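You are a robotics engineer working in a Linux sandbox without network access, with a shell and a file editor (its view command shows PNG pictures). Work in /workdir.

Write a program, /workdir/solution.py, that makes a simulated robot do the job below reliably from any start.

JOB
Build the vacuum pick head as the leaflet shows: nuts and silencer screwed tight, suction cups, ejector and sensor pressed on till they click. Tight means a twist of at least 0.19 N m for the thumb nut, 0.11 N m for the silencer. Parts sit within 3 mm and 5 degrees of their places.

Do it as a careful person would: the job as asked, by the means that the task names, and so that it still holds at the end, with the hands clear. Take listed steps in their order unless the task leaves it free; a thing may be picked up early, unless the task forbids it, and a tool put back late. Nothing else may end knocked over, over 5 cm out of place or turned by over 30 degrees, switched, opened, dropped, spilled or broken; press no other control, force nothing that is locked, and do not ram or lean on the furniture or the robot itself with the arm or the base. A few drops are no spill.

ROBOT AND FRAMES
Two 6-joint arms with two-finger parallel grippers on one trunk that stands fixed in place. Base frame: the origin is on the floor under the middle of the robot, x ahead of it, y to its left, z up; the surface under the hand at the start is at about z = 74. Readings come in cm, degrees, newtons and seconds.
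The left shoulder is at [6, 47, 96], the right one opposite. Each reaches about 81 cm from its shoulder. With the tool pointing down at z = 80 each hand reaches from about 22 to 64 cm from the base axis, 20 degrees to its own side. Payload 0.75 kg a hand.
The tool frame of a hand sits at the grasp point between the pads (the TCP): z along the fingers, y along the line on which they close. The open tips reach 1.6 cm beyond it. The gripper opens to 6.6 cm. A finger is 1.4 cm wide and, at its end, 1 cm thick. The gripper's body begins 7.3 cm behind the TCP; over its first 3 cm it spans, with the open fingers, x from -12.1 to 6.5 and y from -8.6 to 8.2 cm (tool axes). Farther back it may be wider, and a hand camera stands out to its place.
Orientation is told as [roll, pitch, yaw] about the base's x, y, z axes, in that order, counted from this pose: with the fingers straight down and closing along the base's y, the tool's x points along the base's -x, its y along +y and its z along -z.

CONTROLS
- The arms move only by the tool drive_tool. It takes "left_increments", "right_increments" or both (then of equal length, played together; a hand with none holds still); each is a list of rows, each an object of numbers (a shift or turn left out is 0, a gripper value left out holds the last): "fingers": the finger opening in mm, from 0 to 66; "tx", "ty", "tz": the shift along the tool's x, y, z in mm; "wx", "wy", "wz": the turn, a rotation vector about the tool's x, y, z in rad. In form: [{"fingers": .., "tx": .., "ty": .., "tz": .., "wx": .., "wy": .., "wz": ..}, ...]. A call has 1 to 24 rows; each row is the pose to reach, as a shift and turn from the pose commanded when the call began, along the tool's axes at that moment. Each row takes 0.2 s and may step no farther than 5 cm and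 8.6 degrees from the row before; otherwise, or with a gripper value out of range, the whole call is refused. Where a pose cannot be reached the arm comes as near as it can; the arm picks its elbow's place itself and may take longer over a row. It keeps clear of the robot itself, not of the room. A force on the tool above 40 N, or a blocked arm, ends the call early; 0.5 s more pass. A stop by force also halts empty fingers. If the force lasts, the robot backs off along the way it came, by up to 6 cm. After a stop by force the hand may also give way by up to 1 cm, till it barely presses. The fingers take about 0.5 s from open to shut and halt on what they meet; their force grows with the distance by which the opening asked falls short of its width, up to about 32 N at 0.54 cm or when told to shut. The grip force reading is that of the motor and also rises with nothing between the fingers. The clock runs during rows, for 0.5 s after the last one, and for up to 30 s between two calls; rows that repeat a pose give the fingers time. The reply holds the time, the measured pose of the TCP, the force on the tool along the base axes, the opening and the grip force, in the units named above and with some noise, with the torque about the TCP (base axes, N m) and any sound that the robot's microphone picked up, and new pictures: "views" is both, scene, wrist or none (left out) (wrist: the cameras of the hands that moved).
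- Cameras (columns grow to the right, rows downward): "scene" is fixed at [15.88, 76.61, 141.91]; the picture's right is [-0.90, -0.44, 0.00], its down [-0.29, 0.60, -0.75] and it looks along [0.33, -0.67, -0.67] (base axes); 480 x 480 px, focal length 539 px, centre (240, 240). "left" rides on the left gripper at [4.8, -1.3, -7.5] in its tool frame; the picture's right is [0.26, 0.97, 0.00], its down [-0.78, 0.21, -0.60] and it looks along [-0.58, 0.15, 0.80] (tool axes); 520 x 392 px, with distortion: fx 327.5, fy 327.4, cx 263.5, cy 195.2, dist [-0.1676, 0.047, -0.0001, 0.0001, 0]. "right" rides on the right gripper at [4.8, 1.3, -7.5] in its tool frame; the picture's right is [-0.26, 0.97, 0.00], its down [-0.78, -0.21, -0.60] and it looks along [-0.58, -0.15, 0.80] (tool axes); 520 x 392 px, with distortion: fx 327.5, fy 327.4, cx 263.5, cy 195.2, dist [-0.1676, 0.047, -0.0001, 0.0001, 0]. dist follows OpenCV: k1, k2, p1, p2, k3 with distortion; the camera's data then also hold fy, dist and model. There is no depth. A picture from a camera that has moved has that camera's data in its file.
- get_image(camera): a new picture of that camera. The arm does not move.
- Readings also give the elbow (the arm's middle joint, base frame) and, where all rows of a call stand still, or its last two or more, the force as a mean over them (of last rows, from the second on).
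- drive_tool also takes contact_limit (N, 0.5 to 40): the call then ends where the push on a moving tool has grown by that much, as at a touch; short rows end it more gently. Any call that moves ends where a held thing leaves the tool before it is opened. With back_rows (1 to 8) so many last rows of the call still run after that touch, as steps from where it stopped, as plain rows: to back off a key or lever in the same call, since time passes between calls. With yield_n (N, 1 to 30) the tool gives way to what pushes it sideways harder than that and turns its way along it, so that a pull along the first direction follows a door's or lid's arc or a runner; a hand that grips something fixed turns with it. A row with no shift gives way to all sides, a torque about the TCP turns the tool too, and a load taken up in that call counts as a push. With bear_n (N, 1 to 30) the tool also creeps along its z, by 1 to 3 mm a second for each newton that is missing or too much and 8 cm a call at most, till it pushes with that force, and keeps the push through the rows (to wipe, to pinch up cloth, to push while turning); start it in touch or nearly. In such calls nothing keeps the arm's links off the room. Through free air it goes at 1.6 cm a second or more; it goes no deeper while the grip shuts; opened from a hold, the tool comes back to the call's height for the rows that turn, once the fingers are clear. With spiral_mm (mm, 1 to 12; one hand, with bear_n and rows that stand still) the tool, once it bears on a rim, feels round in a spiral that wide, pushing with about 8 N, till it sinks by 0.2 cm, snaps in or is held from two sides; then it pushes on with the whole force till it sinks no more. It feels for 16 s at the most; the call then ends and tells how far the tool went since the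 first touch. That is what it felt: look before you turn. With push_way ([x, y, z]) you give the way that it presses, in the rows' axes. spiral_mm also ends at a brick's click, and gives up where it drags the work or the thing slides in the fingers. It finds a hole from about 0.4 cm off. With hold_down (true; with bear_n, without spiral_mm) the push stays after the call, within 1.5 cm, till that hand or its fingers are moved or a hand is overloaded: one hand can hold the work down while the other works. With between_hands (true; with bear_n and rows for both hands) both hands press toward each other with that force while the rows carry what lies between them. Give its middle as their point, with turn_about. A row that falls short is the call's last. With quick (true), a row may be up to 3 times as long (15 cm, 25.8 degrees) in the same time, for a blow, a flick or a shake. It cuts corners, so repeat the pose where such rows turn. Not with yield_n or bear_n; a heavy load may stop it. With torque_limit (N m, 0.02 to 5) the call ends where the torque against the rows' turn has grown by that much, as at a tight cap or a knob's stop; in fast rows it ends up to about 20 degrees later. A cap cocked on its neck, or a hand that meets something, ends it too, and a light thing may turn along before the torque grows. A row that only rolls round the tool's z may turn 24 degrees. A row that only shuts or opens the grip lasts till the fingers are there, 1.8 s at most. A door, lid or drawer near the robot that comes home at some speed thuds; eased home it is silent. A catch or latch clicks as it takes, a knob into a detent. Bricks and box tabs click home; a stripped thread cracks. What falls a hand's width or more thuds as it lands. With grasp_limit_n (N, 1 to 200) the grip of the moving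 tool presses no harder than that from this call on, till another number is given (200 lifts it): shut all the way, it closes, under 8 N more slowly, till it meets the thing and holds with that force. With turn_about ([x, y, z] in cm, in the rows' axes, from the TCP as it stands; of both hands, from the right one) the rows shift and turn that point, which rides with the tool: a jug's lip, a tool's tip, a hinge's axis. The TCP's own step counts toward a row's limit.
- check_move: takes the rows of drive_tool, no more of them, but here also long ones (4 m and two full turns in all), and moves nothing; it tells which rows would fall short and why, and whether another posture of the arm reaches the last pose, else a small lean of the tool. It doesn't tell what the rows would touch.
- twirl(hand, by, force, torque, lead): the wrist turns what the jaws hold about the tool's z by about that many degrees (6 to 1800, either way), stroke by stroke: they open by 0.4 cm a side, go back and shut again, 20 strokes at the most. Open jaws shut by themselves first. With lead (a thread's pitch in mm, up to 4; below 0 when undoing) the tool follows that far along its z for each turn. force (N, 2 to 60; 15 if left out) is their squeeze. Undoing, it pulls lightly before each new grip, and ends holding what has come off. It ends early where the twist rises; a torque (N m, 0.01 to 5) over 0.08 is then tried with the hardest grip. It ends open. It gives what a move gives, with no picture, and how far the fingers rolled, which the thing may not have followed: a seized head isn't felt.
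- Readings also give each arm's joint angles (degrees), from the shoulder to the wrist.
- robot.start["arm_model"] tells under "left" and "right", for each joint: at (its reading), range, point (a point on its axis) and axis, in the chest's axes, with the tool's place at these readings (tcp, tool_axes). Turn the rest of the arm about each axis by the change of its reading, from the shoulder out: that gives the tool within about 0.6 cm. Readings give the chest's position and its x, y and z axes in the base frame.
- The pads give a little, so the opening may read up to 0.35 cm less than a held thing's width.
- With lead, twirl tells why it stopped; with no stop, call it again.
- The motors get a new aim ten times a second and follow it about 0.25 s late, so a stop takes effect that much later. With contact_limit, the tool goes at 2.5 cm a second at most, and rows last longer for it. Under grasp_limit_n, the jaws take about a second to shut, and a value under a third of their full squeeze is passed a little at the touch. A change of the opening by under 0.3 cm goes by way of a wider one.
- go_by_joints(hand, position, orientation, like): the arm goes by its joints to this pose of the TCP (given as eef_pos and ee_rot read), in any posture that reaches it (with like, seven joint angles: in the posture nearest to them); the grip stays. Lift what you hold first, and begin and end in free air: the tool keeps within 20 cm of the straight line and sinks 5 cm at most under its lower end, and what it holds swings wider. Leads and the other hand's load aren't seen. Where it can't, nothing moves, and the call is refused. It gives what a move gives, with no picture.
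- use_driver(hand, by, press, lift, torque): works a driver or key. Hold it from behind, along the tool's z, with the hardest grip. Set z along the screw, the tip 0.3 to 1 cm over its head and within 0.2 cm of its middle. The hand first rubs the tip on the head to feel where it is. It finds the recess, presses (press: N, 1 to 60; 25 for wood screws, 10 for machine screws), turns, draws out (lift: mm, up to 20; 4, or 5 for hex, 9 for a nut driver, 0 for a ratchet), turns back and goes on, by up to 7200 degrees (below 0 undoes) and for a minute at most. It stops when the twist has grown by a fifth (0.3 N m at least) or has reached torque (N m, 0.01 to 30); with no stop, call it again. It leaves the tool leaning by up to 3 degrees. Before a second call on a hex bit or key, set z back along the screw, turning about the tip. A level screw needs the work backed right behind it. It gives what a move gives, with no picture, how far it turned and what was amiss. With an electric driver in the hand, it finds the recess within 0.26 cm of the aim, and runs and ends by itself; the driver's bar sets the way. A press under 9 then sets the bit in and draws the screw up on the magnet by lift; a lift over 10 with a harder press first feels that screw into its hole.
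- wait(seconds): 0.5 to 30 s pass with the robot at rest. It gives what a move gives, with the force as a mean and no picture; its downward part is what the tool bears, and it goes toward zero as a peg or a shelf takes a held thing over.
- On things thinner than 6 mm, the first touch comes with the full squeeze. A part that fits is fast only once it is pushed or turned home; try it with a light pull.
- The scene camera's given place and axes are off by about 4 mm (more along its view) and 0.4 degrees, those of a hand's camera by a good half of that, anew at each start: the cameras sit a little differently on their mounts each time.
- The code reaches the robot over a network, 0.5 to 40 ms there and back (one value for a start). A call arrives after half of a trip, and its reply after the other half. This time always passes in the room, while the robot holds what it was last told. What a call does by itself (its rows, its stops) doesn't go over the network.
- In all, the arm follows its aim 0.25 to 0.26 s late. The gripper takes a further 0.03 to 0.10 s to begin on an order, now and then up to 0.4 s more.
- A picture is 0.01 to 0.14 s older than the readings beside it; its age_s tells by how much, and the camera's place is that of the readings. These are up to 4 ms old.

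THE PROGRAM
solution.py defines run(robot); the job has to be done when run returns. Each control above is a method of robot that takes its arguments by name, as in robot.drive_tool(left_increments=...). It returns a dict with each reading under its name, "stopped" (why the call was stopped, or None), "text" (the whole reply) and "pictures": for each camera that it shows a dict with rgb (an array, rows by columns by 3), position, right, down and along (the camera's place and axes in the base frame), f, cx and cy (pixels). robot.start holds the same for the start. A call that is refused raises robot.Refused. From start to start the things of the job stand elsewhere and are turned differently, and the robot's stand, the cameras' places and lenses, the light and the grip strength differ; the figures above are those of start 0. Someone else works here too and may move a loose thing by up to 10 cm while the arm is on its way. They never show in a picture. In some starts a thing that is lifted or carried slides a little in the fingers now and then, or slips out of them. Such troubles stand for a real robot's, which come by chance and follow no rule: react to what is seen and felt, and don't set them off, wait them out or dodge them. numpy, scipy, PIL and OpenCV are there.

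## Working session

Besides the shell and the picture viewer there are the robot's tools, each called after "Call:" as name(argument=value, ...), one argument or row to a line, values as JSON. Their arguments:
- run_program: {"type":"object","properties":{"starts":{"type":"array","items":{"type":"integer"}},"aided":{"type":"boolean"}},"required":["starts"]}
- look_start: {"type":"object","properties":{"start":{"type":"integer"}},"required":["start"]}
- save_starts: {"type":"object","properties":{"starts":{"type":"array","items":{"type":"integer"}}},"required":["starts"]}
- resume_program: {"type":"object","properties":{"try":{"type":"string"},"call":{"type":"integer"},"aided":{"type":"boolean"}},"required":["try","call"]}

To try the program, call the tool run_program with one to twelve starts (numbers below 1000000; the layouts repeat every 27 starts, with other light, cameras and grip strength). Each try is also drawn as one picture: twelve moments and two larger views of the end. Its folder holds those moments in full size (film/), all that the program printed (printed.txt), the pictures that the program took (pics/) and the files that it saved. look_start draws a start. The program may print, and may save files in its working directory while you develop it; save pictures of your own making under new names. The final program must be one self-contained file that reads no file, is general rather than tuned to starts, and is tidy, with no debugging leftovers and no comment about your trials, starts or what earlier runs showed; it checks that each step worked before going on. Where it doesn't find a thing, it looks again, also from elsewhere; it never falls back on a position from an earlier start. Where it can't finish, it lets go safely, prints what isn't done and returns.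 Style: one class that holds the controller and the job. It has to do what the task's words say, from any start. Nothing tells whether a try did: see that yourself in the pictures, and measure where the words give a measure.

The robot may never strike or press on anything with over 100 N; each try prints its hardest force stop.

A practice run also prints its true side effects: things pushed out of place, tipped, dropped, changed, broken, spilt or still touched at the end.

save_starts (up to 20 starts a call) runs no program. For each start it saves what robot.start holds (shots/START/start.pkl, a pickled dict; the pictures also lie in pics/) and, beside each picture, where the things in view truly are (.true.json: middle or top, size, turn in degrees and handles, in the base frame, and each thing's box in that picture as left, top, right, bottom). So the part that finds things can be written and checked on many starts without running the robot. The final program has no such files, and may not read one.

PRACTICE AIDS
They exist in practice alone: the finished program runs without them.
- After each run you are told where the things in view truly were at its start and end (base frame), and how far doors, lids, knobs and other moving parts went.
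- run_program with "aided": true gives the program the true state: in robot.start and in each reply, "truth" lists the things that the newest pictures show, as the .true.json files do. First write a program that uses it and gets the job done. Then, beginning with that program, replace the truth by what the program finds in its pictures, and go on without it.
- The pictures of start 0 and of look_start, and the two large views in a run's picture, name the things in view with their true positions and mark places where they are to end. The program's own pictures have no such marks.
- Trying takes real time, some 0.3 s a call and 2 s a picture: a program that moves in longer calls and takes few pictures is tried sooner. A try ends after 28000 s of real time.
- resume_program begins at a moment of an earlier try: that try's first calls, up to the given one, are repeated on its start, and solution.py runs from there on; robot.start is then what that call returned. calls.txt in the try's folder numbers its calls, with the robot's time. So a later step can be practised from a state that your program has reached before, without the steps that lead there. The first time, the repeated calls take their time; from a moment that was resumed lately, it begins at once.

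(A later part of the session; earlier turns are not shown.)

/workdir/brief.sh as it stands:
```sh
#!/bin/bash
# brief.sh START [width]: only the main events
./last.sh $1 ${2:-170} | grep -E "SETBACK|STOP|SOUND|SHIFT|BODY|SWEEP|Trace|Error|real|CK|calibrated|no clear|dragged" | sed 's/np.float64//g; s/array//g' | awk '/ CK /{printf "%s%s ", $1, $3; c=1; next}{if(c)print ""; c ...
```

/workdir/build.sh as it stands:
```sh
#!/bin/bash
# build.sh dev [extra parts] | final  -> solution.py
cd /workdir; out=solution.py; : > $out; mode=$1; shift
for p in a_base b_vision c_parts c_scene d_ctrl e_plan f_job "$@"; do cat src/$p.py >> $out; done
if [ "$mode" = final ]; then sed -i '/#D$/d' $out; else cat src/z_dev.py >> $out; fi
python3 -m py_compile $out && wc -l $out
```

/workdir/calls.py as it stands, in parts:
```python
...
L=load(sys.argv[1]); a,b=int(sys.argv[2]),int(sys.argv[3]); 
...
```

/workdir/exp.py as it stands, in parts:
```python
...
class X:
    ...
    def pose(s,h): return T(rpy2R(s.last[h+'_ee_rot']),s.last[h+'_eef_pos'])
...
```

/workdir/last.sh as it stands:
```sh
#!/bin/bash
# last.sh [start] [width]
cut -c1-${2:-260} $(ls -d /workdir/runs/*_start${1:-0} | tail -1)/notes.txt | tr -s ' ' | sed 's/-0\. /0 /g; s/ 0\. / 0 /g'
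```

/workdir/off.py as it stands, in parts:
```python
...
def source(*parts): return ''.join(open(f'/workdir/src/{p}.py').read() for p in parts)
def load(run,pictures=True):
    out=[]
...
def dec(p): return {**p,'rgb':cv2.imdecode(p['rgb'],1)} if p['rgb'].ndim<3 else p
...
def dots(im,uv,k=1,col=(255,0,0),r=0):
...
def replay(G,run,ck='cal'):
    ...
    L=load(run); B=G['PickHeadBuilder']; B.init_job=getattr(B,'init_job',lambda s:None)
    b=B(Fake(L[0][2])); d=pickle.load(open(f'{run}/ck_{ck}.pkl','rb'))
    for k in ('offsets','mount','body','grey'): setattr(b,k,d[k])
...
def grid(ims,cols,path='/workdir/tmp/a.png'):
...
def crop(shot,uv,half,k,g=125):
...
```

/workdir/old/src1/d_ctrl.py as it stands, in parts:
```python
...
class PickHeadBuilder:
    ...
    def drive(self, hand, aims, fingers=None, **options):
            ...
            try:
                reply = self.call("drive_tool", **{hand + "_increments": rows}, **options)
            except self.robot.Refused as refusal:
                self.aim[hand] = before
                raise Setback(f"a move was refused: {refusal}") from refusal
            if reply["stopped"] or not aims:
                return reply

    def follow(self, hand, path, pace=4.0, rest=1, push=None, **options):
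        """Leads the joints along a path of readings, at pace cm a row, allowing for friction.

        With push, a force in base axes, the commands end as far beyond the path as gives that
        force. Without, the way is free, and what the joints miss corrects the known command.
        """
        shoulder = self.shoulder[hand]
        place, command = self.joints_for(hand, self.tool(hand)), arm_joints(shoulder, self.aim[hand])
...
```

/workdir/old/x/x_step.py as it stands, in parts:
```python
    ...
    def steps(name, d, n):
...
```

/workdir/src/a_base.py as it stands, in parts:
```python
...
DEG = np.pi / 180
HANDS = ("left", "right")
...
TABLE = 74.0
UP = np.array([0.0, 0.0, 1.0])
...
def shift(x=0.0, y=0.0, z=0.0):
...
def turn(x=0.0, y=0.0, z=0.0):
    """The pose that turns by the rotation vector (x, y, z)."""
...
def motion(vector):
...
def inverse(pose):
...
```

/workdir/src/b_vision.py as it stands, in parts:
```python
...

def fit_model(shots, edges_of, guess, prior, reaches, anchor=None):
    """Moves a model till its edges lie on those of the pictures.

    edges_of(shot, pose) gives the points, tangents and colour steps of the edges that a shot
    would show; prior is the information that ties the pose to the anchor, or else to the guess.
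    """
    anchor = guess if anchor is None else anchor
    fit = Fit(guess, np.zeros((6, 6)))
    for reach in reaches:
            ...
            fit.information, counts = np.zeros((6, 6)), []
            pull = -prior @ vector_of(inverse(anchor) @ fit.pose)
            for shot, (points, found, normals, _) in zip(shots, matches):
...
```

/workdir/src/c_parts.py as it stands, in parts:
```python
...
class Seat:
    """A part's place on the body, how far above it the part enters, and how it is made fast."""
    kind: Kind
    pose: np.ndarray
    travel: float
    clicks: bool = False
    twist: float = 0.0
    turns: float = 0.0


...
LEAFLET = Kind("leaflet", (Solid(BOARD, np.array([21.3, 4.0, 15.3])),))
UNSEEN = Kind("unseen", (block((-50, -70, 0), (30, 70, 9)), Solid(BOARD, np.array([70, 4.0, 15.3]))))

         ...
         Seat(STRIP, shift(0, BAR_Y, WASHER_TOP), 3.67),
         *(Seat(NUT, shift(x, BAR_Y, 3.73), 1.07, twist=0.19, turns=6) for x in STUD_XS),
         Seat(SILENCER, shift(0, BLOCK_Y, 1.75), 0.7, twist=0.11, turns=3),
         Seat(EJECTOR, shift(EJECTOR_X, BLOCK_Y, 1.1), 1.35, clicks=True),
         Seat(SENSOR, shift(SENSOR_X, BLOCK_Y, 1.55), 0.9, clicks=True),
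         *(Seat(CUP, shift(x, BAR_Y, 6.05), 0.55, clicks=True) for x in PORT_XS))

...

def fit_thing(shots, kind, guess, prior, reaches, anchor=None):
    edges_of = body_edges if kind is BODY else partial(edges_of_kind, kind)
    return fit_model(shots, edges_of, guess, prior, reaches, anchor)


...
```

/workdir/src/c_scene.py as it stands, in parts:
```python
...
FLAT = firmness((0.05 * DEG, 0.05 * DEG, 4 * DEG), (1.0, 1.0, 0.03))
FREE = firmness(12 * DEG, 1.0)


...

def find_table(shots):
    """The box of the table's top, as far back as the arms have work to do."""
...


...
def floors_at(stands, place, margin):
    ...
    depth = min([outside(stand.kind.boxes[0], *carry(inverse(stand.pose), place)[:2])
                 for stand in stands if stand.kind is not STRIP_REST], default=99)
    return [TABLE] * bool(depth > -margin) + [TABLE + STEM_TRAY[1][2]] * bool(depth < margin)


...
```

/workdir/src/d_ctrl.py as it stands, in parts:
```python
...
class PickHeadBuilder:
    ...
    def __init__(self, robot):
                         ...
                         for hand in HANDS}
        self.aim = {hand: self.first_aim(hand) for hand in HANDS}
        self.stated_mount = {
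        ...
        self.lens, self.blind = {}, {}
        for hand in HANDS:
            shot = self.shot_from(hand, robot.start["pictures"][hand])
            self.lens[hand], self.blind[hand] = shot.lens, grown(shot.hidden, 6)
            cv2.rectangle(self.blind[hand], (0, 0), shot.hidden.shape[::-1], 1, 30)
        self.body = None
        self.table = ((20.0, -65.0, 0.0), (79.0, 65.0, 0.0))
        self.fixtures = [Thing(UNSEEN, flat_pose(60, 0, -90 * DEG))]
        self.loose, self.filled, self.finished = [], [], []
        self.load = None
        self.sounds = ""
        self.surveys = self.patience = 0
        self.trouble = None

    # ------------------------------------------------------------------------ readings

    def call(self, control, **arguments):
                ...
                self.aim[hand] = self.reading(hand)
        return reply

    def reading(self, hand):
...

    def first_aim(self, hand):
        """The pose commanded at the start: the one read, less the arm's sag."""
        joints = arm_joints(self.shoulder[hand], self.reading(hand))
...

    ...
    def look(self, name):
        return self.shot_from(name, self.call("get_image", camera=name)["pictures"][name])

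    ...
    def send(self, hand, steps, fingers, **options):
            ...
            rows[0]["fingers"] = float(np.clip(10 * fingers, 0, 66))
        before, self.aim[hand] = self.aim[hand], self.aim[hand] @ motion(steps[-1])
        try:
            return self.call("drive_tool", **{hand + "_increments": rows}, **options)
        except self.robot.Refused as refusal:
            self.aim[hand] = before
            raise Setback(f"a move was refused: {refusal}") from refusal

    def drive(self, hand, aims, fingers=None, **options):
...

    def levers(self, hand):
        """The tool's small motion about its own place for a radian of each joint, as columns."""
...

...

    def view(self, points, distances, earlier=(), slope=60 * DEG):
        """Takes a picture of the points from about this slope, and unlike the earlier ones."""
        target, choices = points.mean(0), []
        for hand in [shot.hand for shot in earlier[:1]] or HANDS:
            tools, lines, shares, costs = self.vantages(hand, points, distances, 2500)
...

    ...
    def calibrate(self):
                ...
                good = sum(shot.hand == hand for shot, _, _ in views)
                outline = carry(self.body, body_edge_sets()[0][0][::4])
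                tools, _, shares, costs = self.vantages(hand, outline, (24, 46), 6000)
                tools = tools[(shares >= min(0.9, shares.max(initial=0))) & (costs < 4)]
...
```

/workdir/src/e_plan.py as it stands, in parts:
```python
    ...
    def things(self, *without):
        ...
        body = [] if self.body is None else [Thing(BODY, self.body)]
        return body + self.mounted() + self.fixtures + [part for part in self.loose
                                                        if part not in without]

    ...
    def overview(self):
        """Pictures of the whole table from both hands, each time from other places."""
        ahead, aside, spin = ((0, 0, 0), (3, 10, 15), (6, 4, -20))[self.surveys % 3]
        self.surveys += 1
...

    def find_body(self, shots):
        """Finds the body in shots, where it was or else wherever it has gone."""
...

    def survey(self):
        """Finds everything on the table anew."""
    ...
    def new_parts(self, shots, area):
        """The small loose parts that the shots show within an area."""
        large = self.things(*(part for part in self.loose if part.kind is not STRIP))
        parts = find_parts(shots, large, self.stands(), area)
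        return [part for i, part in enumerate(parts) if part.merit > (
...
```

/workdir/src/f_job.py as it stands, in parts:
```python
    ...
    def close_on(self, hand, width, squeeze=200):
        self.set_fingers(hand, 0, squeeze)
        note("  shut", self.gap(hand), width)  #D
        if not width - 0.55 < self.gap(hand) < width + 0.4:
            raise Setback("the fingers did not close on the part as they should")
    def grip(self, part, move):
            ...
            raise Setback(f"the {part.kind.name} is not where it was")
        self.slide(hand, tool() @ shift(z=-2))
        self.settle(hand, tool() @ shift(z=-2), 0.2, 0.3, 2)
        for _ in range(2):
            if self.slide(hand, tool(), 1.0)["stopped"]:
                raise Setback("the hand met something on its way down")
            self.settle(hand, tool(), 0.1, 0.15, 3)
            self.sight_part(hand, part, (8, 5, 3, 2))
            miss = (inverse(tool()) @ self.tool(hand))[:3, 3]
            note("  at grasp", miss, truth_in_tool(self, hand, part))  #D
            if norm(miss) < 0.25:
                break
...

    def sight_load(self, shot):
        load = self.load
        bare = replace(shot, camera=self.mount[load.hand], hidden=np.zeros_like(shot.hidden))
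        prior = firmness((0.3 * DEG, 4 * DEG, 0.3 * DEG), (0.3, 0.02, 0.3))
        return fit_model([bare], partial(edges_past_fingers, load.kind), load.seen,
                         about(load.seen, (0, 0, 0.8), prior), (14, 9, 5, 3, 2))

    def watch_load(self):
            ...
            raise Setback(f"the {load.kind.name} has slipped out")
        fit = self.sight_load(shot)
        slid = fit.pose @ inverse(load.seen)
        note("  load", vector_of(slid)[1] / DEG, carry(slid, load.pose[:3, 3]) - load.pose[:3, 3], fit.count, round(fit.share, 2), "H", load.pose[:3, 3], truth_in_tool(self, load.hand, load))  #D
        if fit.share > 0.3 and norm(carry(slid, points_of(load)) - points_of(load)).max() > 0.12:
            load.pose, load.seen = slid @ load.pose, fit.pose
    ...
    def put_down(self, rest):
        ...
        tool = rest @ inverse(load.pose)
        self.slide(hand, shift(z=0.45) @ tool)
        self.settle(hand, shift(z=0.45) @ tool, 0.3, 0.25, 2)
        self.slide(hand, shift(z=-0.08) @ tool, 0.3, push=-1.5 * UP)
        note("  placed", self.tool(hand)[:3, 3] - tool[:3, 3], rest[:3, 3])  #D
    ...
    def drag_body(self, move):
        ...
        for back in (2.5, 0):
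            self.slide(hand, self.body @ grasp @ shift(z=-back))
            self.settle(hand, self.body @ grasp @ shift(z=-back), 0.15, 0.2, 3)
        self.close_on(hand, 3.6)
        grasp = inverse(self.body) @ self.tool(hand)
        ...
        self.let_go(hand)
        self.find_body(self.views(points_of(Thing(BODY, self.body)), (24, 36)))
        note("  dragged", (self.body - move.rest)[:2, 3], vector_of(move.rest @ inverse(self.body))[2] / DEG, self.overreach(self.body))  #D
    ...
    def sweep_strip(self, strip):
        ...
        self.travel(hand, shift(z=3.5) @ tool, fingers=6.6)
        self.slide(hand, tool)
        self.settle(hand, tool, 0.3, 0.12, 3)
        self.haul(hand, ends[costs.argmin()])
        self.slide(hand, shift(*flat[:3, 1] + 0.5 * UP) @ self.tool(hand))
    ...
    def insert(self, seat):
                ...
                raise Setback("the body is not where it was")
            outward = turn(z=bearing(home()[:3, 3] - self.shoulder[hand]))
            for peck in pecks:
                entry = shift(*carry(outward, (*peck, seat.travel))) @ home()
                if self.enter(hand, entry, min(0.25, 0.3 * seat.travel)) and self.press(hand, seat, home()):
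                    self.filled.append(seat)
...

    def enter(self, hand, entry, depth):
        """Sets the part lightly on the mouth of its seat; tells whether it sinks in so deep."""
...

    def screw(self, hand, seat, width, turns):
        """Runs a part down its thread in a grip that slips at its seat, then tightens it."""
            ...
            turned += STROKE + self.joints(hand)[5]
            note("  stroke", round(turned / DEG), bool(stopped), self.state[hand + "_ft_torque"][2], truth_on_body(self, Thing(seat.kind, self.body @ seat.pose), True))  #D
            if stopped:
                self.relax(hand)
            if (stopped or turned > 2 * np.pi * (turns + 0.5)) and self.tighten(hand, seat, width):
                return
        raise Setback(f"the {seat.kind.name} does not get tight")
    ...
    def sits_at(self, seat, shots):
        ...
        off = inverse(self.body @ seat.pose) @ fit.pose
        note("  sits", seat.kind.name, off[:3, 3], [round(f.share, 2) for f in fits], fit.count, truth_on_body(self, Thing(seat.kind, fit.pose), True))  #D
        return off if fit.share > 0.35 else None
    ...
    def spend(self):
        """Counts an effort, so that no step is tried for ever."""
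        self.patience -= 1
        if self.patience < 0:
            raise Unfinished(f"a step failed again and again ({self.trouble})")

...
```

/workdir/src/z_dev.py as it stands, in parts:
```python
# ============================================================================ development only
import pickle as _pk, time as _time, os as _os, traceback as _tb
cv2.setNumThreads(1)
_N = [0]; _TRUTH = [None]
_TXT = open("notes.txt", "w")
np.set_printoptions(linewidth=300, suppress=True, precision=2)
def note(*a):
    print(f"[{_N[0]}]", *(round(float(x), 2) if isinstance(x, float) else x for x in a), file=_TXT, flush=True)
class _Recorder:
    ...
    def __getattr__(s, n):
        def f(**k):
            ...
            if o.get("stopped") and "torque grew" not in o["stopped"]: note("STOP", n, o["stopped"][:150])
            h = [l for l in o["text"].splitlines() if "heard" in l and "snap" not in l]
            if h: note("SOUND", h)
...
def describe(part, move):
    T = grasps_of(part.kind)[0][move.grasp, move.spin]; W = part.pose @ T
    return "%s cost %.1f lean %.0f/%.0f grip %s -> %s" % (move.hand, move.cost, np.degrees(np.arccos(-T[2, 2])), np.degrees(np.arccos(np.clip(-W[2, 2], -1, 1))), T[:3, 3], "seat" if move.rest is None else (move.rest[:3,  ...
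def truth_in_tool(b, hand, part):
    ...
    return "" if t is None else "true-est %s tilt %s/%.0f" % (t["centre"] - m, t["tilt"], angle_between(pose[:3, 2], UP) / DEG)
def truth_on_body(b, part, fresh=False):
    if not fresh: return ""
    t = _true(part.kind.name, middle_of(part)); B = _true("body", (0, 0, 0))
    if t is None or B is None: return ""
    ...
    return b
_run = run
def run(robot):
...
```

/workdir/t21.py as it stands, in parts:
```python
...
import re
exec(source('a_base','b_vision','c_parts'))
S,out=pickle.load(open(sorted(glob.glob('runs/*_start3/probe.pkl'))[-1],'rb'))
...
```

```bash
cd /workdir
cat > rp.py <<'EOF'
"""replay helpers for whole-job runs"""
from off import *
G={'note':lambda *a:None}
src=source('a_base','b_vision','c_parts','c_scene','d_ctrl','e_plan','f_job')
dev=source('z_dev'); dev=dev[dev.index('_NAME ='):dev.index('_run = run')]
exec(src+'\nimport pickle as _pk, time as _time\n_TRUTH=[None]\n'+dev,G); globals().update({k:v for k,v in G.items() if not k.startswith('__') and k not in('run','load','sheet')})
def builder(run,ck): return G['restore'](None,f'{run}/ck_{ck}.pkl')
def shot_of(b,L,i):
    for n,k,o in L[max(0,i-60):i+1]: b.state.update(o)
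    c=L[i][1].get('camera'); G['_TRUTH'][0]=L[i][2].get('truth')
    return b.shot_from(c,dec(L[i][2]['pictures'][c]))
def looks(L,a,b_): return [i for i in range(a,b_+1) if L[i][0]=='get_image']
def overlay(shot,part,half=45,k=4):
    uv=pixels_of(shot,middle_of(part)); im,f=crop(shot,uv,half,k)
    e=edges_of_kind(part.kind,shot,part.pose) if part.kind is not BODY else body_edges(shot,part.pose)
    return dots(im,f(pixels_of(shot,carry(part.pose,e[0]))))
EOF
python3 - <<'EOF'
import sys; sys.path.insert(0,'/workdir')
from rp import *
run='runs/024_start11'; L=load(run); ims=[]
for ck,a,z,p in (('9',659,663,(31.11,11.82)),('11',877,880,(48.29,39.63)),('11',1059,1063,(24.94,6.13))):
    b=builder(run,ck); shots=[shot_of(b,L,i) for i in looks(L,a,z)]
    guess=shift(*p,TABLE)
    for pr in (firmness((.2*DEG,.2*DEG,1),(1,1,.05)),):
        f=fit_thing(shots,CUP,guess,pr,(12,8,5,3,2)); print(f.pose[:3,3],f.share,[round(fit_thing([s],CUP,guess,pr,(12,8,5,3,2)).share,2) for s in shots],[fit_thing([s],CUP,guess,pr,(12,8,5,3,2)).pose[:3,3] for s in shots])
    ims+=[overlay(s,Thing(CUP,f.pose),40,4) for s in shots]
grid(ims,4)
EOF
```

```text
[31.06 11.88 74.  ] 0.9009146341463414 [np.float64(0.92), np.float64(0.87)] [array([31.05, 11.89, 74.  ]), array([31.08, 11.87, 74.  ])]
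[48.3  39.63 73.88] 0.8975961538461539 [np.float64(0.98), np.float64(0.42)] [array([48.24, 39.65, 74.  ]), array([48.31, 39.6 , 73.99])]
[24.8   6.3  73.89] 0.45412457912457915 [np.float64(0.83), np.float64(0.55)] [array([24.81,  6.42, 73.99]), array([24.5 ,  5.89, 74.  ])]
```

View /workdir/tmp/a.png

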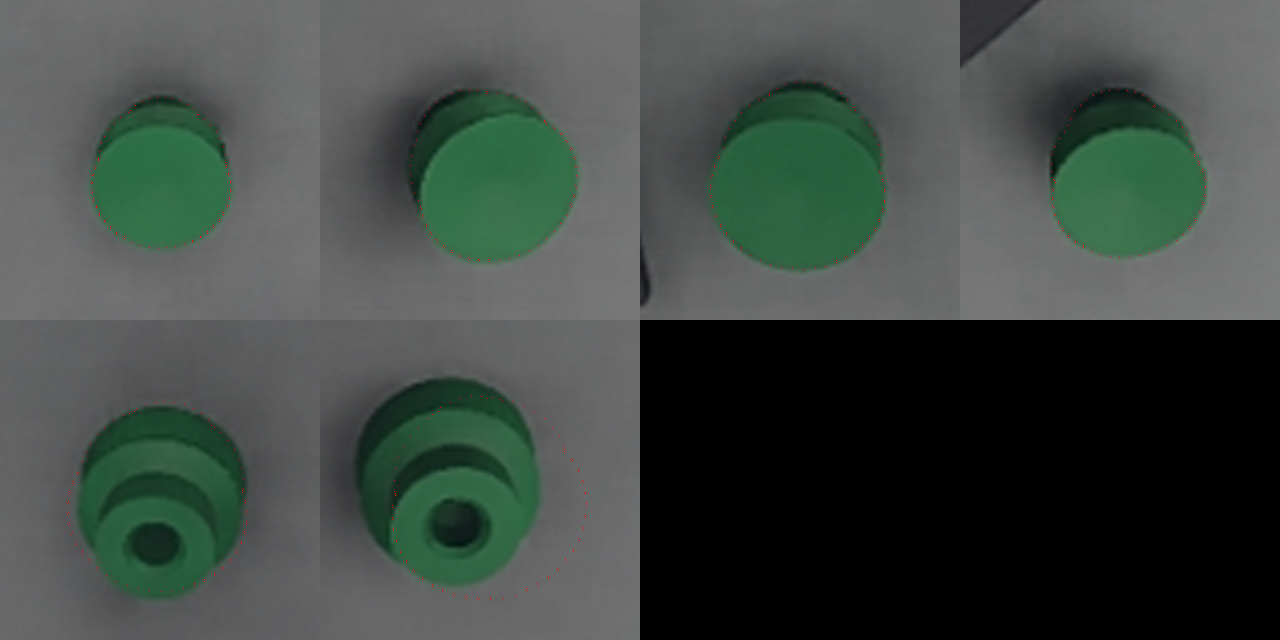

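```bash
cd /workdir && python3 - <<'EOF'
import sys; sys.path.insert(0,'/workdir')
from rp import *
run='runs/024_start11'; L=load(run); ims=[]
for ck,a,z,p in (('9',659,663,(31.11,11.82)),('11',877,880,(48.29,39.63))):
    b=builder(run,ck); shots=[shot_of(b,L,i) for i in looks(L,a,z)]
    area=np.clip([np.r_[p,75]-9,np.r_[p,75]+9],*b.table)
    for s in shots:
        for px,kinds in spots_in(s,b.fixtures,area):
            if CUP not in kinds: continue
            g=on_level(s,px,TABLE+.95); guess=shift(*g[:2],TABLE); print('guess',g,'cost',view_cost(s,g))
            pr=about(guess,g,firmness((.2*DEG,.2*DEG,20*DEG),(1,1,.05)))
            for reaches in ((14,),(14,10),(14,10,5.6),(14,10,5.6,3),(14,10,5.6,3,2)):
                f=fit_thing(shots,CUP,guess,pr,reaches); print('  ',f.pose[:3,3],round(f.share,2),f.count)
            ims+=[overlay(q,Thing(CUP,f.pose),40,4) for q in shots]
grid(ims,4)
EOF
```

```text
guess [31.16 11.6  74.95] cost 23.8082769765761
   [31.07 11.89 74.01] 0.92 150
   [31.06 11.9  74.02] 0.96 157
   [31.06 11.88 74.02] 0.95 154
   [31.07 11.88 74.  ] 0.92 150
   [31.07 11.88 74.  ] 0.9 146
guess [31.4  11.92 74.95] cost 20.058329972158045
   [31.08 11.9  74.01] 0.94 150
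   [31.07 11.89 74.  ] 0.97 158
   [31.07 11.89 74.02] 0.87 142
   [31.06 11.88 74.01] 0.96 154
   [31.09 11.9  74.03] 0.38 62
guess [48.53 39.57 74.95] cost 18.77679342506659
   [48.27 39.64 73.97] 0.89 143
   [48.27 39.63 73.96] 0.94 149
   [48.29 39.63 73.93] 0.94 151
   [48.3  39.63 73.89] 0.92 147
   [48.3  39.63 73.89] 0.89 143
guess [48.43 39.88 74.95] cost 20.930616033157914
   [48.26 39.65 73.97] 0.93 149
   [48.26 39.64 73.96] 0.92 149
   [48.28 39.63 73.93] 0.94 151
   [48.29 39.63 73.92] 0.57 92
   [48.3  39.63 73.89] 0.92 147
```

```bash
cd /workdir && python3 - <<'EOF'
import re
p='src/c_parts.py'; s=open(p).read()
s=s.replace('''def fit_thing(shots, kind, guess, prior, reaches, anchor=None):
    edges_of = body_edges if kind is BODY else partial(edges_of_kind, kind)
    return fit_model(shots, edges_of, guess, prior, reaches, anchor)
''','''def fit_thing(shots, kind, guess, prior, reaches, edges_of=edges_of_kind):
    """Fits a thing to the shots; the spin of a round part cannot be seen and is left alone."""
    no_spin = np.diag([0, 0, 1e8 * bool(kind.profile), 0, 0, 0])
    return fit_model(shots, body_edges if kind is BODY else partial(edges_of, kind), guess,
                     prior + no_spin, reaches)
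''')
s=s.replace('''UNSEEN = Kind(''','''PEDESTAL = Thing(Kind("pedestal", (block((-20, -36, -10), (18, 36, 11.5)),)), shift(z=TABLE))
UNSEEN = Kind(''')
open(p,'w').write(s)
p='src/b_vision.py'; s=open(p).read()
s=s.replace('''def fit_model(shots, edges_of, guess, prior, reaches, anchor=None):''','''def fit_model(shots, edges_of, guess, prior, reaches):''')
s=s.replace('''ties the pose to the anchor, or else to the guess.
    """
    anchor = guess if anchor is None else anchor
''','''ties the pose to the guess.
    """
''').replace("inverse(anchor) @ fit.pose","inverse(guess) @ fit.pose")
open(p,'w').write(s)
p='src/f_job.py'; s=open(p).read()
s=s.replace('''        return fit_model([bare], partial(edges_past_fingers, load.kind), load.seen,
                         about(load.seen, (0, 0, 0.8), prior), (14, 9, 5, 3, 2))''','''        return fit_thing([bare], load.kind, load.seen, about(load.seen, (0, 0, 0.8), prior),
                         (14, 9, 5, 3, 2), edges_past_fingers)''')
open(p,'w').write(s)
p='src/e_plan.py'; s=open(p).read()
s=s.replace('''        return body + self.mounted() + self.fixtures + [part for part in self.loose
                                                        if part not in without]''','''        loose = [part for part in self.loose if part not in without]
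        return [PEDESTAL] + body + self.mounted() + self.fixtures + loose''')
open(p,'w').write(s)
EOF
python3 - <<'EOF'
import sys; sys.path.insert(0,'/workdir')
from rp import *
run='runs/024_start6'; L=load(run); ims=[]
b=builder(run,'5')
for a,z in ((41,65),(346,370),(371,396)):
    shots=[shot_of(b,L,i) for i in looks(L,a,z)]
    P=np.array([42.8,-39.4,75.3])
    for s in nearest_shots(shots,P,3):
        im,f=crop(s,pixels_of(s,P),50,3); ims.append(im); print(a,round(view_cost(s,P)),end='; ')
    if a==346:
        ns=nearest_shots(shots,b.body[:3,3],3); G['note']=print; b.refit_body(ns); ims2=[dots(view(masked(s,b.mounted(),2)),pixels_of(s,carry(b.body,body_edges(s,b.body)[0]))) for s in ns]
        ims2=[np.where(masked(s,b.mounted(),2).hidden[...,None]>0,i//2,i)[::,::] for s,i in zip(ns,ims2)]
grid(ims+[cv2.resize(i,(400,300)) for i in ims2],4)
EOF
```

```text
41 45; 41 46; 346 39; 346 42; 346 48;   body [-0.15 -0.    0.05] 19 0.95
371 42; 371 43; 371 49; 
```

View /workdir/tmp/a.png

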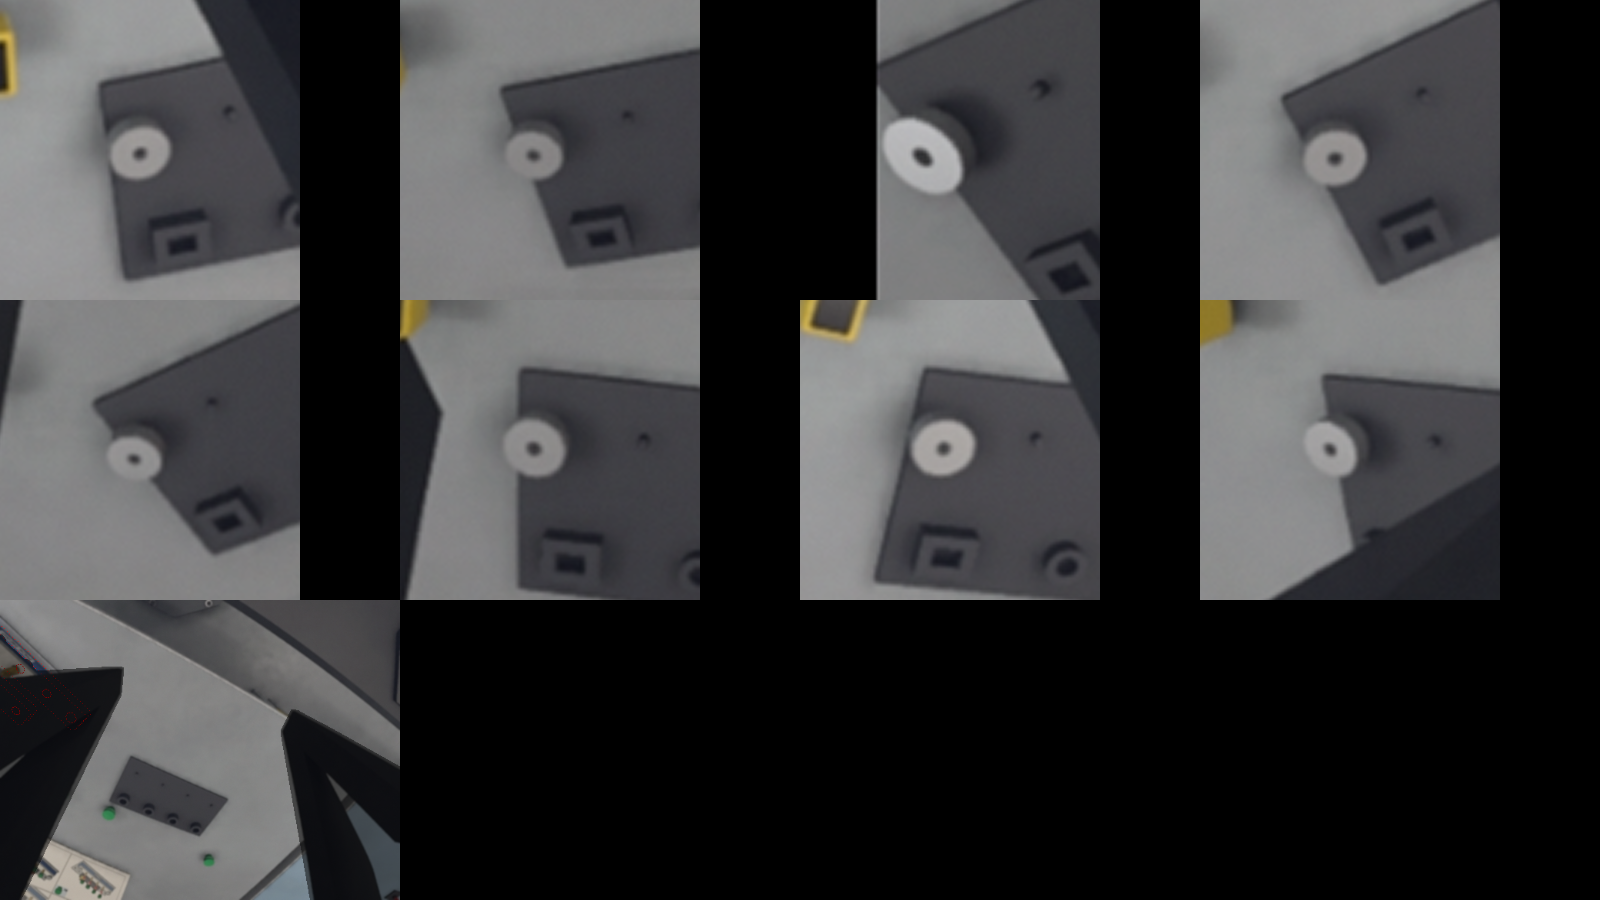

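```bash
cd /workdir && python3 - <<'EOF'
p='src/z_dev.py'; s=open(p).read()
s=s.replace('''def truth_on_body(b, part, fresh=False):
    if not fresh: return ""
''','''_BIAS = [np.zeros(3)]
def mark_bias(b, seat):
    """true minus estimated place of the load's foot, relative to the seat, at the last picture"""
    _BIAS[0] = np.zeros(3) * np.nan
    pose = b.tool(b.load.hand) @ b.load.pose; m = middle_of(Thing(seat.kind, pose))
    t = _true(seat.kind.name, m); B = _true("body", (0, 0, 0))
    if t is None or B is None: return
    true_seat = (flat_pose(*B["centre"][:2], B["yaw"] * DEG) @ seat.pose)[:3, 3]
    _BIAS[0] = (t["centre"] - m) - (true_seat - (b.body @ seat.pose)[:3, 3])
def true_miss(b, seat):
    return "TRUE %s" % ((b.tool(b.load.hand) @ b.load.pose)[:3, 3] - (b.body @ seat.pose)[:3, 3] + _BIAS[0] - seat.travel * UP)
def truth_on_body(b, part, fresh=False):
    if not fresh: return ""
''')
open(p,'w').write(s)
EOF
python3 - <<'EOF'
import sys; sys.path.insert(0,'/workdir')
from rp import *
run='runs/024_start11'; L=load(run); ims=[]
b=builder(run,'5')
print([t for t in L[385][2]['truth'] if t['name'] in('thumb nut','pick head body')])
for i in (380,385,397):
    s=shot_of(b,L,i); ims.append(view(s))
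print(b.body[:2,3],bearing(b.body[:3,0])/DEG,(b.body@SEATS[6].pose)[:3,3])
grid(ims,3)
EOF
./last.sh 11 200 | awk -F'[][]' '$2>=380 && $2<=398 || $2>=470 && $2<=490' | grep "body\|peck\|load"
```

```text
[{'name': 'pick head body', 'centre': [37.8, -7.0, 76.4], 'size': [29.0, 11.3, 4.8], 'yaw': -91.0, 'tilt': 0, 'foot_top_z': [74.0, 78.8]}, {'name': 'thumb nut', 'centre': [35.3, 5.5, 78.4], 'size': [2.6, 2.4, 1.5], 'yaw': -7.0, 'tilt': 0, 'foot_top_z': [77.7, 79.2]}, {'name': 'thumb nut', 'centre': [34.6, -19.5, 83.0], 'size': [2.6, 2.4, 1.5], 'yaw': 65.0, 'tilt': 1, 'foot_top_z': [82.2, 83.7]}]
[37.67 -7.08] -91.49619164507294 [ 34.54 -19.4   77.73]
[385] load 0.16 [ 0 0 0.01] 76 0.96 H [-0.28 0 1.71] true-est [0.09 0.06 0.1 ] tilt 1/0
[385] body [ 0.16 -0.01 -0.04] 66 0.97
[388] peck [-0.02 0.02 0.27] [ 0.01 -0.06 -0.2 ] 
[391] peck [-0.06 0.05 0.41] [-0.01 -0.16 -0.06] 
[394] peck [-0.02 0.01 0.36] [ 0 -0.04 -0.16] 
[397] load 0.34 [ 0.01 -0.01 0 ] 76 0.96 H [-0.28 0 1.71] true-est [0.1 0.08 0.01] tilt 1/0
[397] body [ 0.03 -0.01 -0.01] 67 0.99
[478] load 0.13 [ 0 0 0.] 75 0.97 H [-0.07 0 2.14] true-est [ 0.13 0.13 0 ] tilt 0/0
[478] body [ 0.1 -0.02 -0.05] 72 0.96
[481] peck [0.01 0.07 0.29] [-0.13 -0.06 -0.31] 
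```

View /workdir/tmp/a.png

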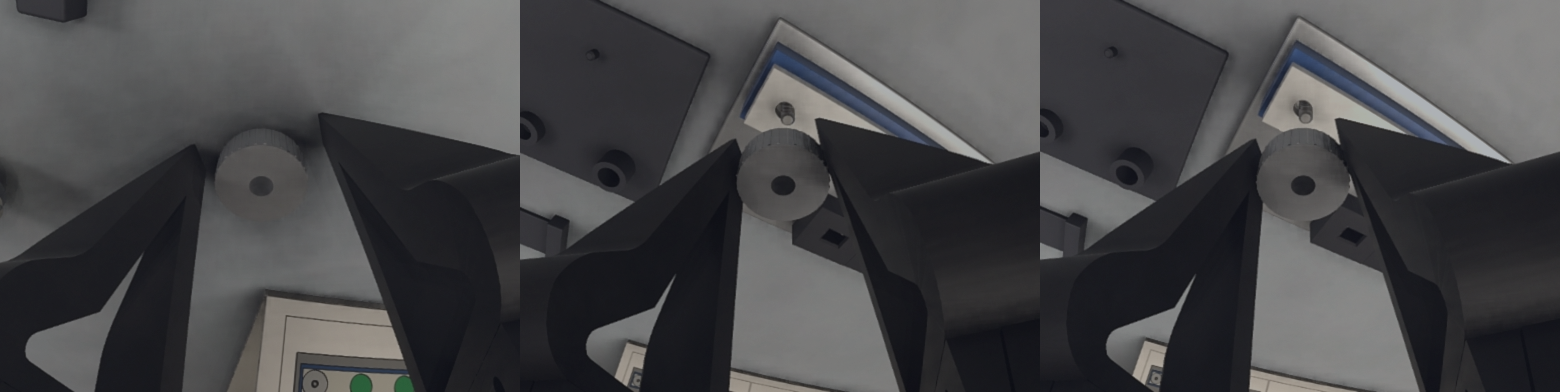

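```bash
cd /workdir && cat > ed.py <<'EOF'
def sub(part,*pairs):
    p=f'/workdir/src/{part}.py'; s=open(p).read()
    for a,b in zip(pairs[::2],pairs[1::2]):
        assert s.count(a)==1,(s.count(a),a[:80]); s=s.replace(a,b)
    open(p,'w').write(s)
def block(part,start,end,new):
    """replace from the line holding start up to (not including) the text end"""
    p=f'/workdir/src/{part}.py'; s=open(p).read()
    assert s.count(start)==1,(s.count(start),start); i=s.index(start); j=s.index(end,i+len(start)) if end else len(s)
    open(p,'w').write(s[:i]+new+s[j:])
EOF
python3 - <<'EOF'
import sys; sys.path.insert(0,'/workdir')
from ed import *
sub('c_parts','''    """A part's place on the body, how far above it the part enters, and how it is made fast."""
    kind: Kind
    pose: np.ndarray
    travel: float
    clicks: bool = False
''','''    """A part's place on the body, and how far above that it meets the mouth of its seat.

    It has entered once it has sunk by depth. It is made fast by a push of up to click newtons, or
    else by so many turns and a twist.
    """
    kind: Kind
    pose: np.ndarray
    travel: float
    depth: float = 0.35
    click: float = 0.0
''',
"1.07, twist=0.19, turns=6)","1.07, 0.26, twist=0.19, turns=6)",
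"1.35, clicks=True)","1.35, click=21)","0.9, clicks=True)","0.9, 0.3, click=21)","0.55, clicks=True)","0.55, 0.25, click=12)",
'''PEDESTAL = Thing(''','''TRAYS = (STEM_STAND, FITTING_STAND)
PEDESTAL = Thing(''')
sub('c_scene','''def find_table(shots):''','''def fullest_shots(shots, points, count):
    """The few shots that show most of a large thing's points."""
    shares = [(sample(shot.hidden, pixels_of(shot, points)[None], 1) == 0).mean() for shot in shots]
    return [shots[i] for i in np.argsort(shares)[::-1][:count] if shares[i] >= 0.5 * max(shares)]


def find_table(shots):''','''for stand in stands if stand.kind is not STRIP_REST]''','''for stand in stands if stand.kind in TRAYS]''','''FREE = firmness(12 * DEG, 1.0)
''','')
sub('d_ctrl','''        for hand in HANDS:
            if "commanded pose is now the measured one" in (reply["stopped"] or ""):
                self.aim[hand] = self.reading(hand)
        return reply
''','''        return reply
''','''        before, self.aim[hand] = self.aim[hand], self.aim[hand] @ motion(steps[-1])
        try:
            return self.call("drive_tool", **{hand + "_increments": rows}, **options)
        except self.robot.Refused as refusal:
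            self.aim[hand] = before
            raise Setback(f"a move was refused: {refusal}") from refusal
''','''        try:
            reply = self.call("drive_tool", **{hand + "_increments": rows}, **options)
        except self.robot.Refused as refusal:
            raise Setback(f"a move was refused: {refusal}") from refusal
        if "hand out of reach" in reply["text"] and not reply["stopped"]:
            reply = dict(reply, stopped="a pose is out of reach")
        if not reply["stopped"]:
            self.aim[hand] = self.aim[hand] @ motion(steps[-1])
        elif "commanded pose is now the measured one" in reply["stopped"]:
            self.aim[hand] = self.reading(hand)
        else:
            self.aim[hand] = self.resting_aim(hand)
        return reply
''','''self.aim = {hand: self.first_aim(hand)''','''self.aim = {hand: self.resting_aim(hand)''','''    def first_aim(self, hand):
        """The pose commanded at the start: the one read, less the arm's sag."""''','''    def resting_aim(self, hand):
        """The likely command of an arm at rest: the pose read, less the arm's sag."""''',
'''    def levers(self, hand):''','''    def reach(self, hand, tool, across, upright, tries=3, pace=2.0):
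        """Brings the tool straight to a nearby pose in free air, and trims it there."""
        stopped = self.slide(hand, tool, pace)["stopped"]
        if not stopped:
            self.settle(hand, tool, across, upright, tries)
        if stopped or norm((tool - self.tool(hand))[:3, 3]) > 0.8:
            raise Setback("the hand did not get to its place")

    def bear_down(self, hand, force):
        """Presses down harder by this force, without a move aside."""
        return self.follow(hand, [], 0.3, 2, -force * UP)

    def levers(self, hand):''',
'''        for hand in HANDS:
            self.park(hand)
        for pictures in (lambda: [self.look("scene")], self.overview, self.overview):
            self.body, merit = search_body(pictures(), (45, 0), 36, np.arange(0, 360, 6) * DEG)
            note("body", self.body[:2, 3], bearing(self.body[:3, 0]) / DEG, merit)  #D
            if merit > 0.45:
                return
''','''        self.body = None
        for _ in range(3):
            shots = self.overview() if self.surveys else [self.look("scene")]
            self.surveys = max(self.surveys, 3)
            body, merit = search_body(shots, (45, 0), 36, np.arange(0, 360, 6) * DEG)
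            note("body", body[:2, 3], bearing(body[:3, 0]) / DEG, merit)  #D
            if merit > 0.45:
                self.body = body
                return
''')
block('e_plan','    def find_body(self, shots):','    def survey(self):','''    def outline(self):
        return carry(self.body, body_edge_sets()[0][0][::4])

    def find_body(self, shots):
        """Finds the body in shots, where it was or else wherever it has gone."""
        if self.refit_body(fullest_shots(shots, self.outline(), 3)):
            return
        before = self.body
        found, _ = search_body(shots, self.body[:3, 3], 25, np.arange(0, 360, 4) * DEG,
                               not self.wanted(STRIP))
        for self.body in (found, before):
            if self.refit_body(self.views(self.outline(), (28, 40)), (14, 10, 6, 4, 2, 2)):
                return
        raise Setback("the body is not to be seen")

''')
sub('e_plan','''        large = self.things(*(part for part in self.loose if part.kind is not STRIP))
''','''        large = [thing for thing in self.things() if thing.kind not in TRAYS
                 and (thing not in self.loose or thing.kind is STRIP)]
''','''        ahead, aside, spin = ((0, 0, 0), (3, 10, 15), (6, 4, -20))[self.surveys % 3]''','''        ahead, aside, spin = ((0, 0, 0), (6, -6, -20), (3, 10, 15))[self.surveys % 3]''')
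sub('d_ctrl','''                outline = carry(self.body, body_edge_sets()[0][0][::4])
                tools, _, shares, costs = self.vantages(hand, outline, (24, 46), 6000)''','''                tools, _, shares, costs = self.vantages(hand, self.outline(), (24, 46), 6000)''')
sub('f_job','''        self.slide(hand, tool() @ shift(z=-2))
        self.settle(hand, tool() @ shift(z=-2), 0.2, 0.3, 2)
        for _ in range(2):
            if self.slide(hand, tool(), 1.0)["stopped"]:
                raise Setback("the hand met something on its way down")
            self.settle(hand, tool(), 0.1, 0.15, 3)
''','''        self.reach(hand, tool() @ shift(z=-2), 0.2, 0.3, 2)
        for _ in range(3):
            self.reach(hand, tool(), 0.1, 0.2, pace=1.0)
''','if norm(miss) < 0.25:','if (np.abs(miss) < (0.22, 0.25, 0.33)).all():',
'''    def sight_load(self, shot):
''','''    def sight_load(self, shot, freedom=1.0, reaches=(14, 9, 5, 3, 2)):
''','''        return fit_thing([bare], load.kind, load.seen, about(load.seen, (0, 0, 0.8), prior),
                         (14, 9, 5, 3, 2), edges_past_fingers)''','''        prior = about(load.seen, (0, 0, 0.8), prior / freedom ** 2)
        return fit_thing([bare], load.kind, load.seen, prior, reaches, edges_past_fingers)''',
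'''        fit = self.sight_load(shot)
''','''        fit, still = self.sight_load(shot), self.sight_load(shot, 0.003, (2,))
''','''fit.count, round(fit.share, 2), "H"''','''fit.count, still.count, round(fit.share, 2), "H"''',
'''        if fit.share > 0.3 and norm(carry(slid, points_of(load)) - points_of(load)).max() > 0.12:''','''        if fit.share > 0.3 and fit.count > 1.15 * still.count + 2:''',
'''        self.slide(hand, shift(z=0.45) @ tool)
        self.settle(hand, shift(z=0.45) @ tool, 0.3, 0.25, 2)
''','''        self.reach(hand, shift(z=0.45) @ tool, 0.3, 0.25, 2)
''','''            self.slide(hand, self.body @ grasp @ shift(z=-back))
            self.settle(hand, self.body @ grasp @ shift(z=-back), 0.15, 0.2, 3)
''','''            self.reach(hand, self.body @ grasp @ shift(z=-back), 0.15, 0.2)
''','''        self.slide(hand, tool)
        self.settle(hand, tool, 0.3, 0.12, 3)
''','''        self.reach(hand, tool, 0.3, 0.12)
''','''self.find_body(self.views(points_of(Thing(BODY, self.body)), (24, 36)))''','''self.find_body(self.views(self.outline(), (24, 36)))''',
'''            outward = turn(''','''            mark_bias(self, seat)  #D
            outward = turn(''',
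'''if self.enter(hand, entry, min(0.25, 0.3 * seat.travel)) and self.press(hand, seat, home()):''','''if self.enter(hand, seat, entry) and self.press(hand, seat, home()):''')
block('f_job','    def enter(self, hand, entry, depth):','    def screw(self','''    def enter(self, hand, seat, entry):
        """Sets the part lightly on the mouth of its seat; tells whether it sinks in."""
        def sunk():
            return self.clicked() or self.tool(hand)[2, 3] < entry[2, 3] - seat.depth

        self.sounds = ""
        if self.tool(hand)[2, 3] > entry[2, 3] + 1.5:
            self.slide(hand, shift(z=1.0) @ entry)
        self.reach(hand, shift(z=0.35) @ entry, 0.08, 0.25)
        before = self.tool(hand)[:3, 3] - entry[:3, 3]  #D
        stopped = self.slide(hand, shift(z=-0.1) @ entry, 0.25, push=-4 * UP, rest=2)["stopped"]
        first = self.tool(hand)[2, 3] - entry[2, 3]  #D
        if not stopped and not sunk():
            stopped = self.bear_down(hand, 4)["stopped"]
        note("  peck", seat.kind.name, before, first, self.tool(hand)[:3, 3] - entry[:3, 3], self.sounds, true_miss(self, seat), sunk())  #D
        if stopped:
            raise Setback("the arm was stopped at the seat: " + stopped)
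        return sunk()

    def clicked(self):
        return "snap" in self.sounds or "click" in self.sounds

    def press(self, hand, seat, home):
        """Pushes a part that has entered down, step by step; tells whether it has got home."""
        def height():
            return self.tool(hand)[2, 3] - home[2, 3]

        def push_to(level):
            tool = shift(*(self.tool(hand) - home)[:2, 3], level) @ home
            return not self.slide(hand, tool, 0.3, push=-4 * UP, rest=2)["stopped"]

        if seat.twist or seat.click and self.clicked():
            return True
        while height() > 0.9:
            before = height()
            if not push_to(before - 0.8) or height() > before - 0.25:
                note("  stuck", before, height())  #D
                return False
        force, going = 4, push_to(min(height() - 0.1, 0))
        while going and force < (seat.click or 7) and not self.clicked():
            force, going = force + 3, not self.bear_down(hand, 3)["stopped"]
        note("  pressed", force, height(), self.sounds)  #D
        return self.clicked() if seat.click else height() < 0.35

''')
sub('f_job','''            if (stopped or turned > 2 * np.pi * (turns + 0.5)) and self.tighten(hand, seat, width):
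                return''','''            due = turned > 2 * np.pi * (0.4 * turns if stopped else turns + 0.5)
            if due and self.tighten(hand, seat, width):
                return''',''', truth_on_body(self, Thing(seat.kind, self.body @ seat.pose), True))  #D
            if stopped''',''')  #D
            if stopped''','''        note("  shut", self.gap(hand), width)  #D
''','''        if squeeze > 20: note("  shut", self.gap(hand), width)  #D
''','''        self.patience -= 1
''','''        self.patience -= 1
        if self.state["clock"] > 1900: self.patience = -1  #D
''','[round(f.share, 2) for f in fits]','np.array([f.share for f in fits])','''            for hand in HANDS:
                self.park(hand)
        except Setback as trouble:''','''            self.park("left")
            if self.body is None:
                self.park("right")
            else:
                self.view(self.outline(), (36, 46), hands=["right"])
        except Setback as trouble:''')
sub('d_ctrl','''    def view(self, points, distances, earlier=(), slope=60 * DEG):''','''    def view(self, points, distances, earlier=(), slope=60 * DEG, hands=HANDS):''','for shot in earlier[:1]] or HANDS:','for shot in earlier[:1]] or hands:')
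sub('z_dev','''            h = [l for l in o["text"]''','''            if "out of reach" in o["text"]: note("REACH", [l[-90:] for l in o["text"].splitlines() if "out of reach" in l])
            h = [l for l in o["text"]''','print(f"[{_N[0]}]", *(round(float(x), 2) if isinstance(x, float) else x for x in a)','print(f"[{_N[0]}]", *(round(float(x), 2) if isinstance(x, (float, np.floating)) else x for x in a)','(move.rest[:3, 3], round(move.rest[2, 2], 1))','"%s %.1f" % (move.rest[:3, 3], move.rest[2, 2])')
EOF
sed -i 's/SETBACK|STOP/SETBACK|REACH|STOP/' brief.sh; ./build.sh dev; sed -n 1,60p t20.py; free -m
```

```text
2368 solution.py
from t18 import *
def one(l):
    b=world(l); out=f'L{l} '; t0=time.time()
    def do(part,move):
        global n
        part.pose=move.rest
    try:
        if b.overreach(b.body)>0:
            move,way=b.way_of_body(); d=vector_of(move.rest@inverse(b.body))[2]/DEG
            out+=f'BODY {(move.rest-b.body)[:2,3].round()} {d:.0f} c{move.cost:.1f} '
            for p in way:
                m=b.way_aside(p,[Thing(BODY,move.rest)]); out+=f'aside {p.kind.name} {m.cost:.1f}; '; p.pose=m.rest
            b.body=move.rest
        for seat in SEATS:
            parts=[p for p in b.loose if p.kind is seat.kind]; p=min(parts,key=lambda p:b.way_to_seat(p,seat,b.things(p),1).cost); out+=f'| {p.kind.name[:3]}'
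            for i in range(4):
                if p.kind is STRIP and abs(p.pose[2,1])>.15: p.pose=flat_pose(*middle_of(p)[:2],bearing(p.pose[:3,0])); m=b.way_aside(p)
                else: m=b.way_to_seat(p,seat,b.things(p))
                T=grasps_of(p.kind)[0][m.grasp,0]; lean=np.degrees(np.arccos(-T[2,2]))
                out+=f' {m.cost:.0f}'+(f'/{lean:.0f}' if lean>30 else '')
                if m.rest is None or np.isinf(m.cost): break
                p.pose=m.rest; out+='>' if m.rest[2,2]>.9 else '>L'
            b.loose.remove(p); b.filled.append(seat)
    except Setback as e: out+=f'SETBACK {e}'
    return out+f' ({time.time()-t0:.0f}s)'
if __name__=='__main__':
    from multiprocessing import Pool
    with Pool(2) as P:
        for o in P.imap(one,[int(a) for a in sys.argv[1:]] or list(runs())): print(o,flush=True)
               total        used        free      shared  buff/cache   available
Mem:            3987         280        3803          13          55        3706
Swap:              0           0           0
```

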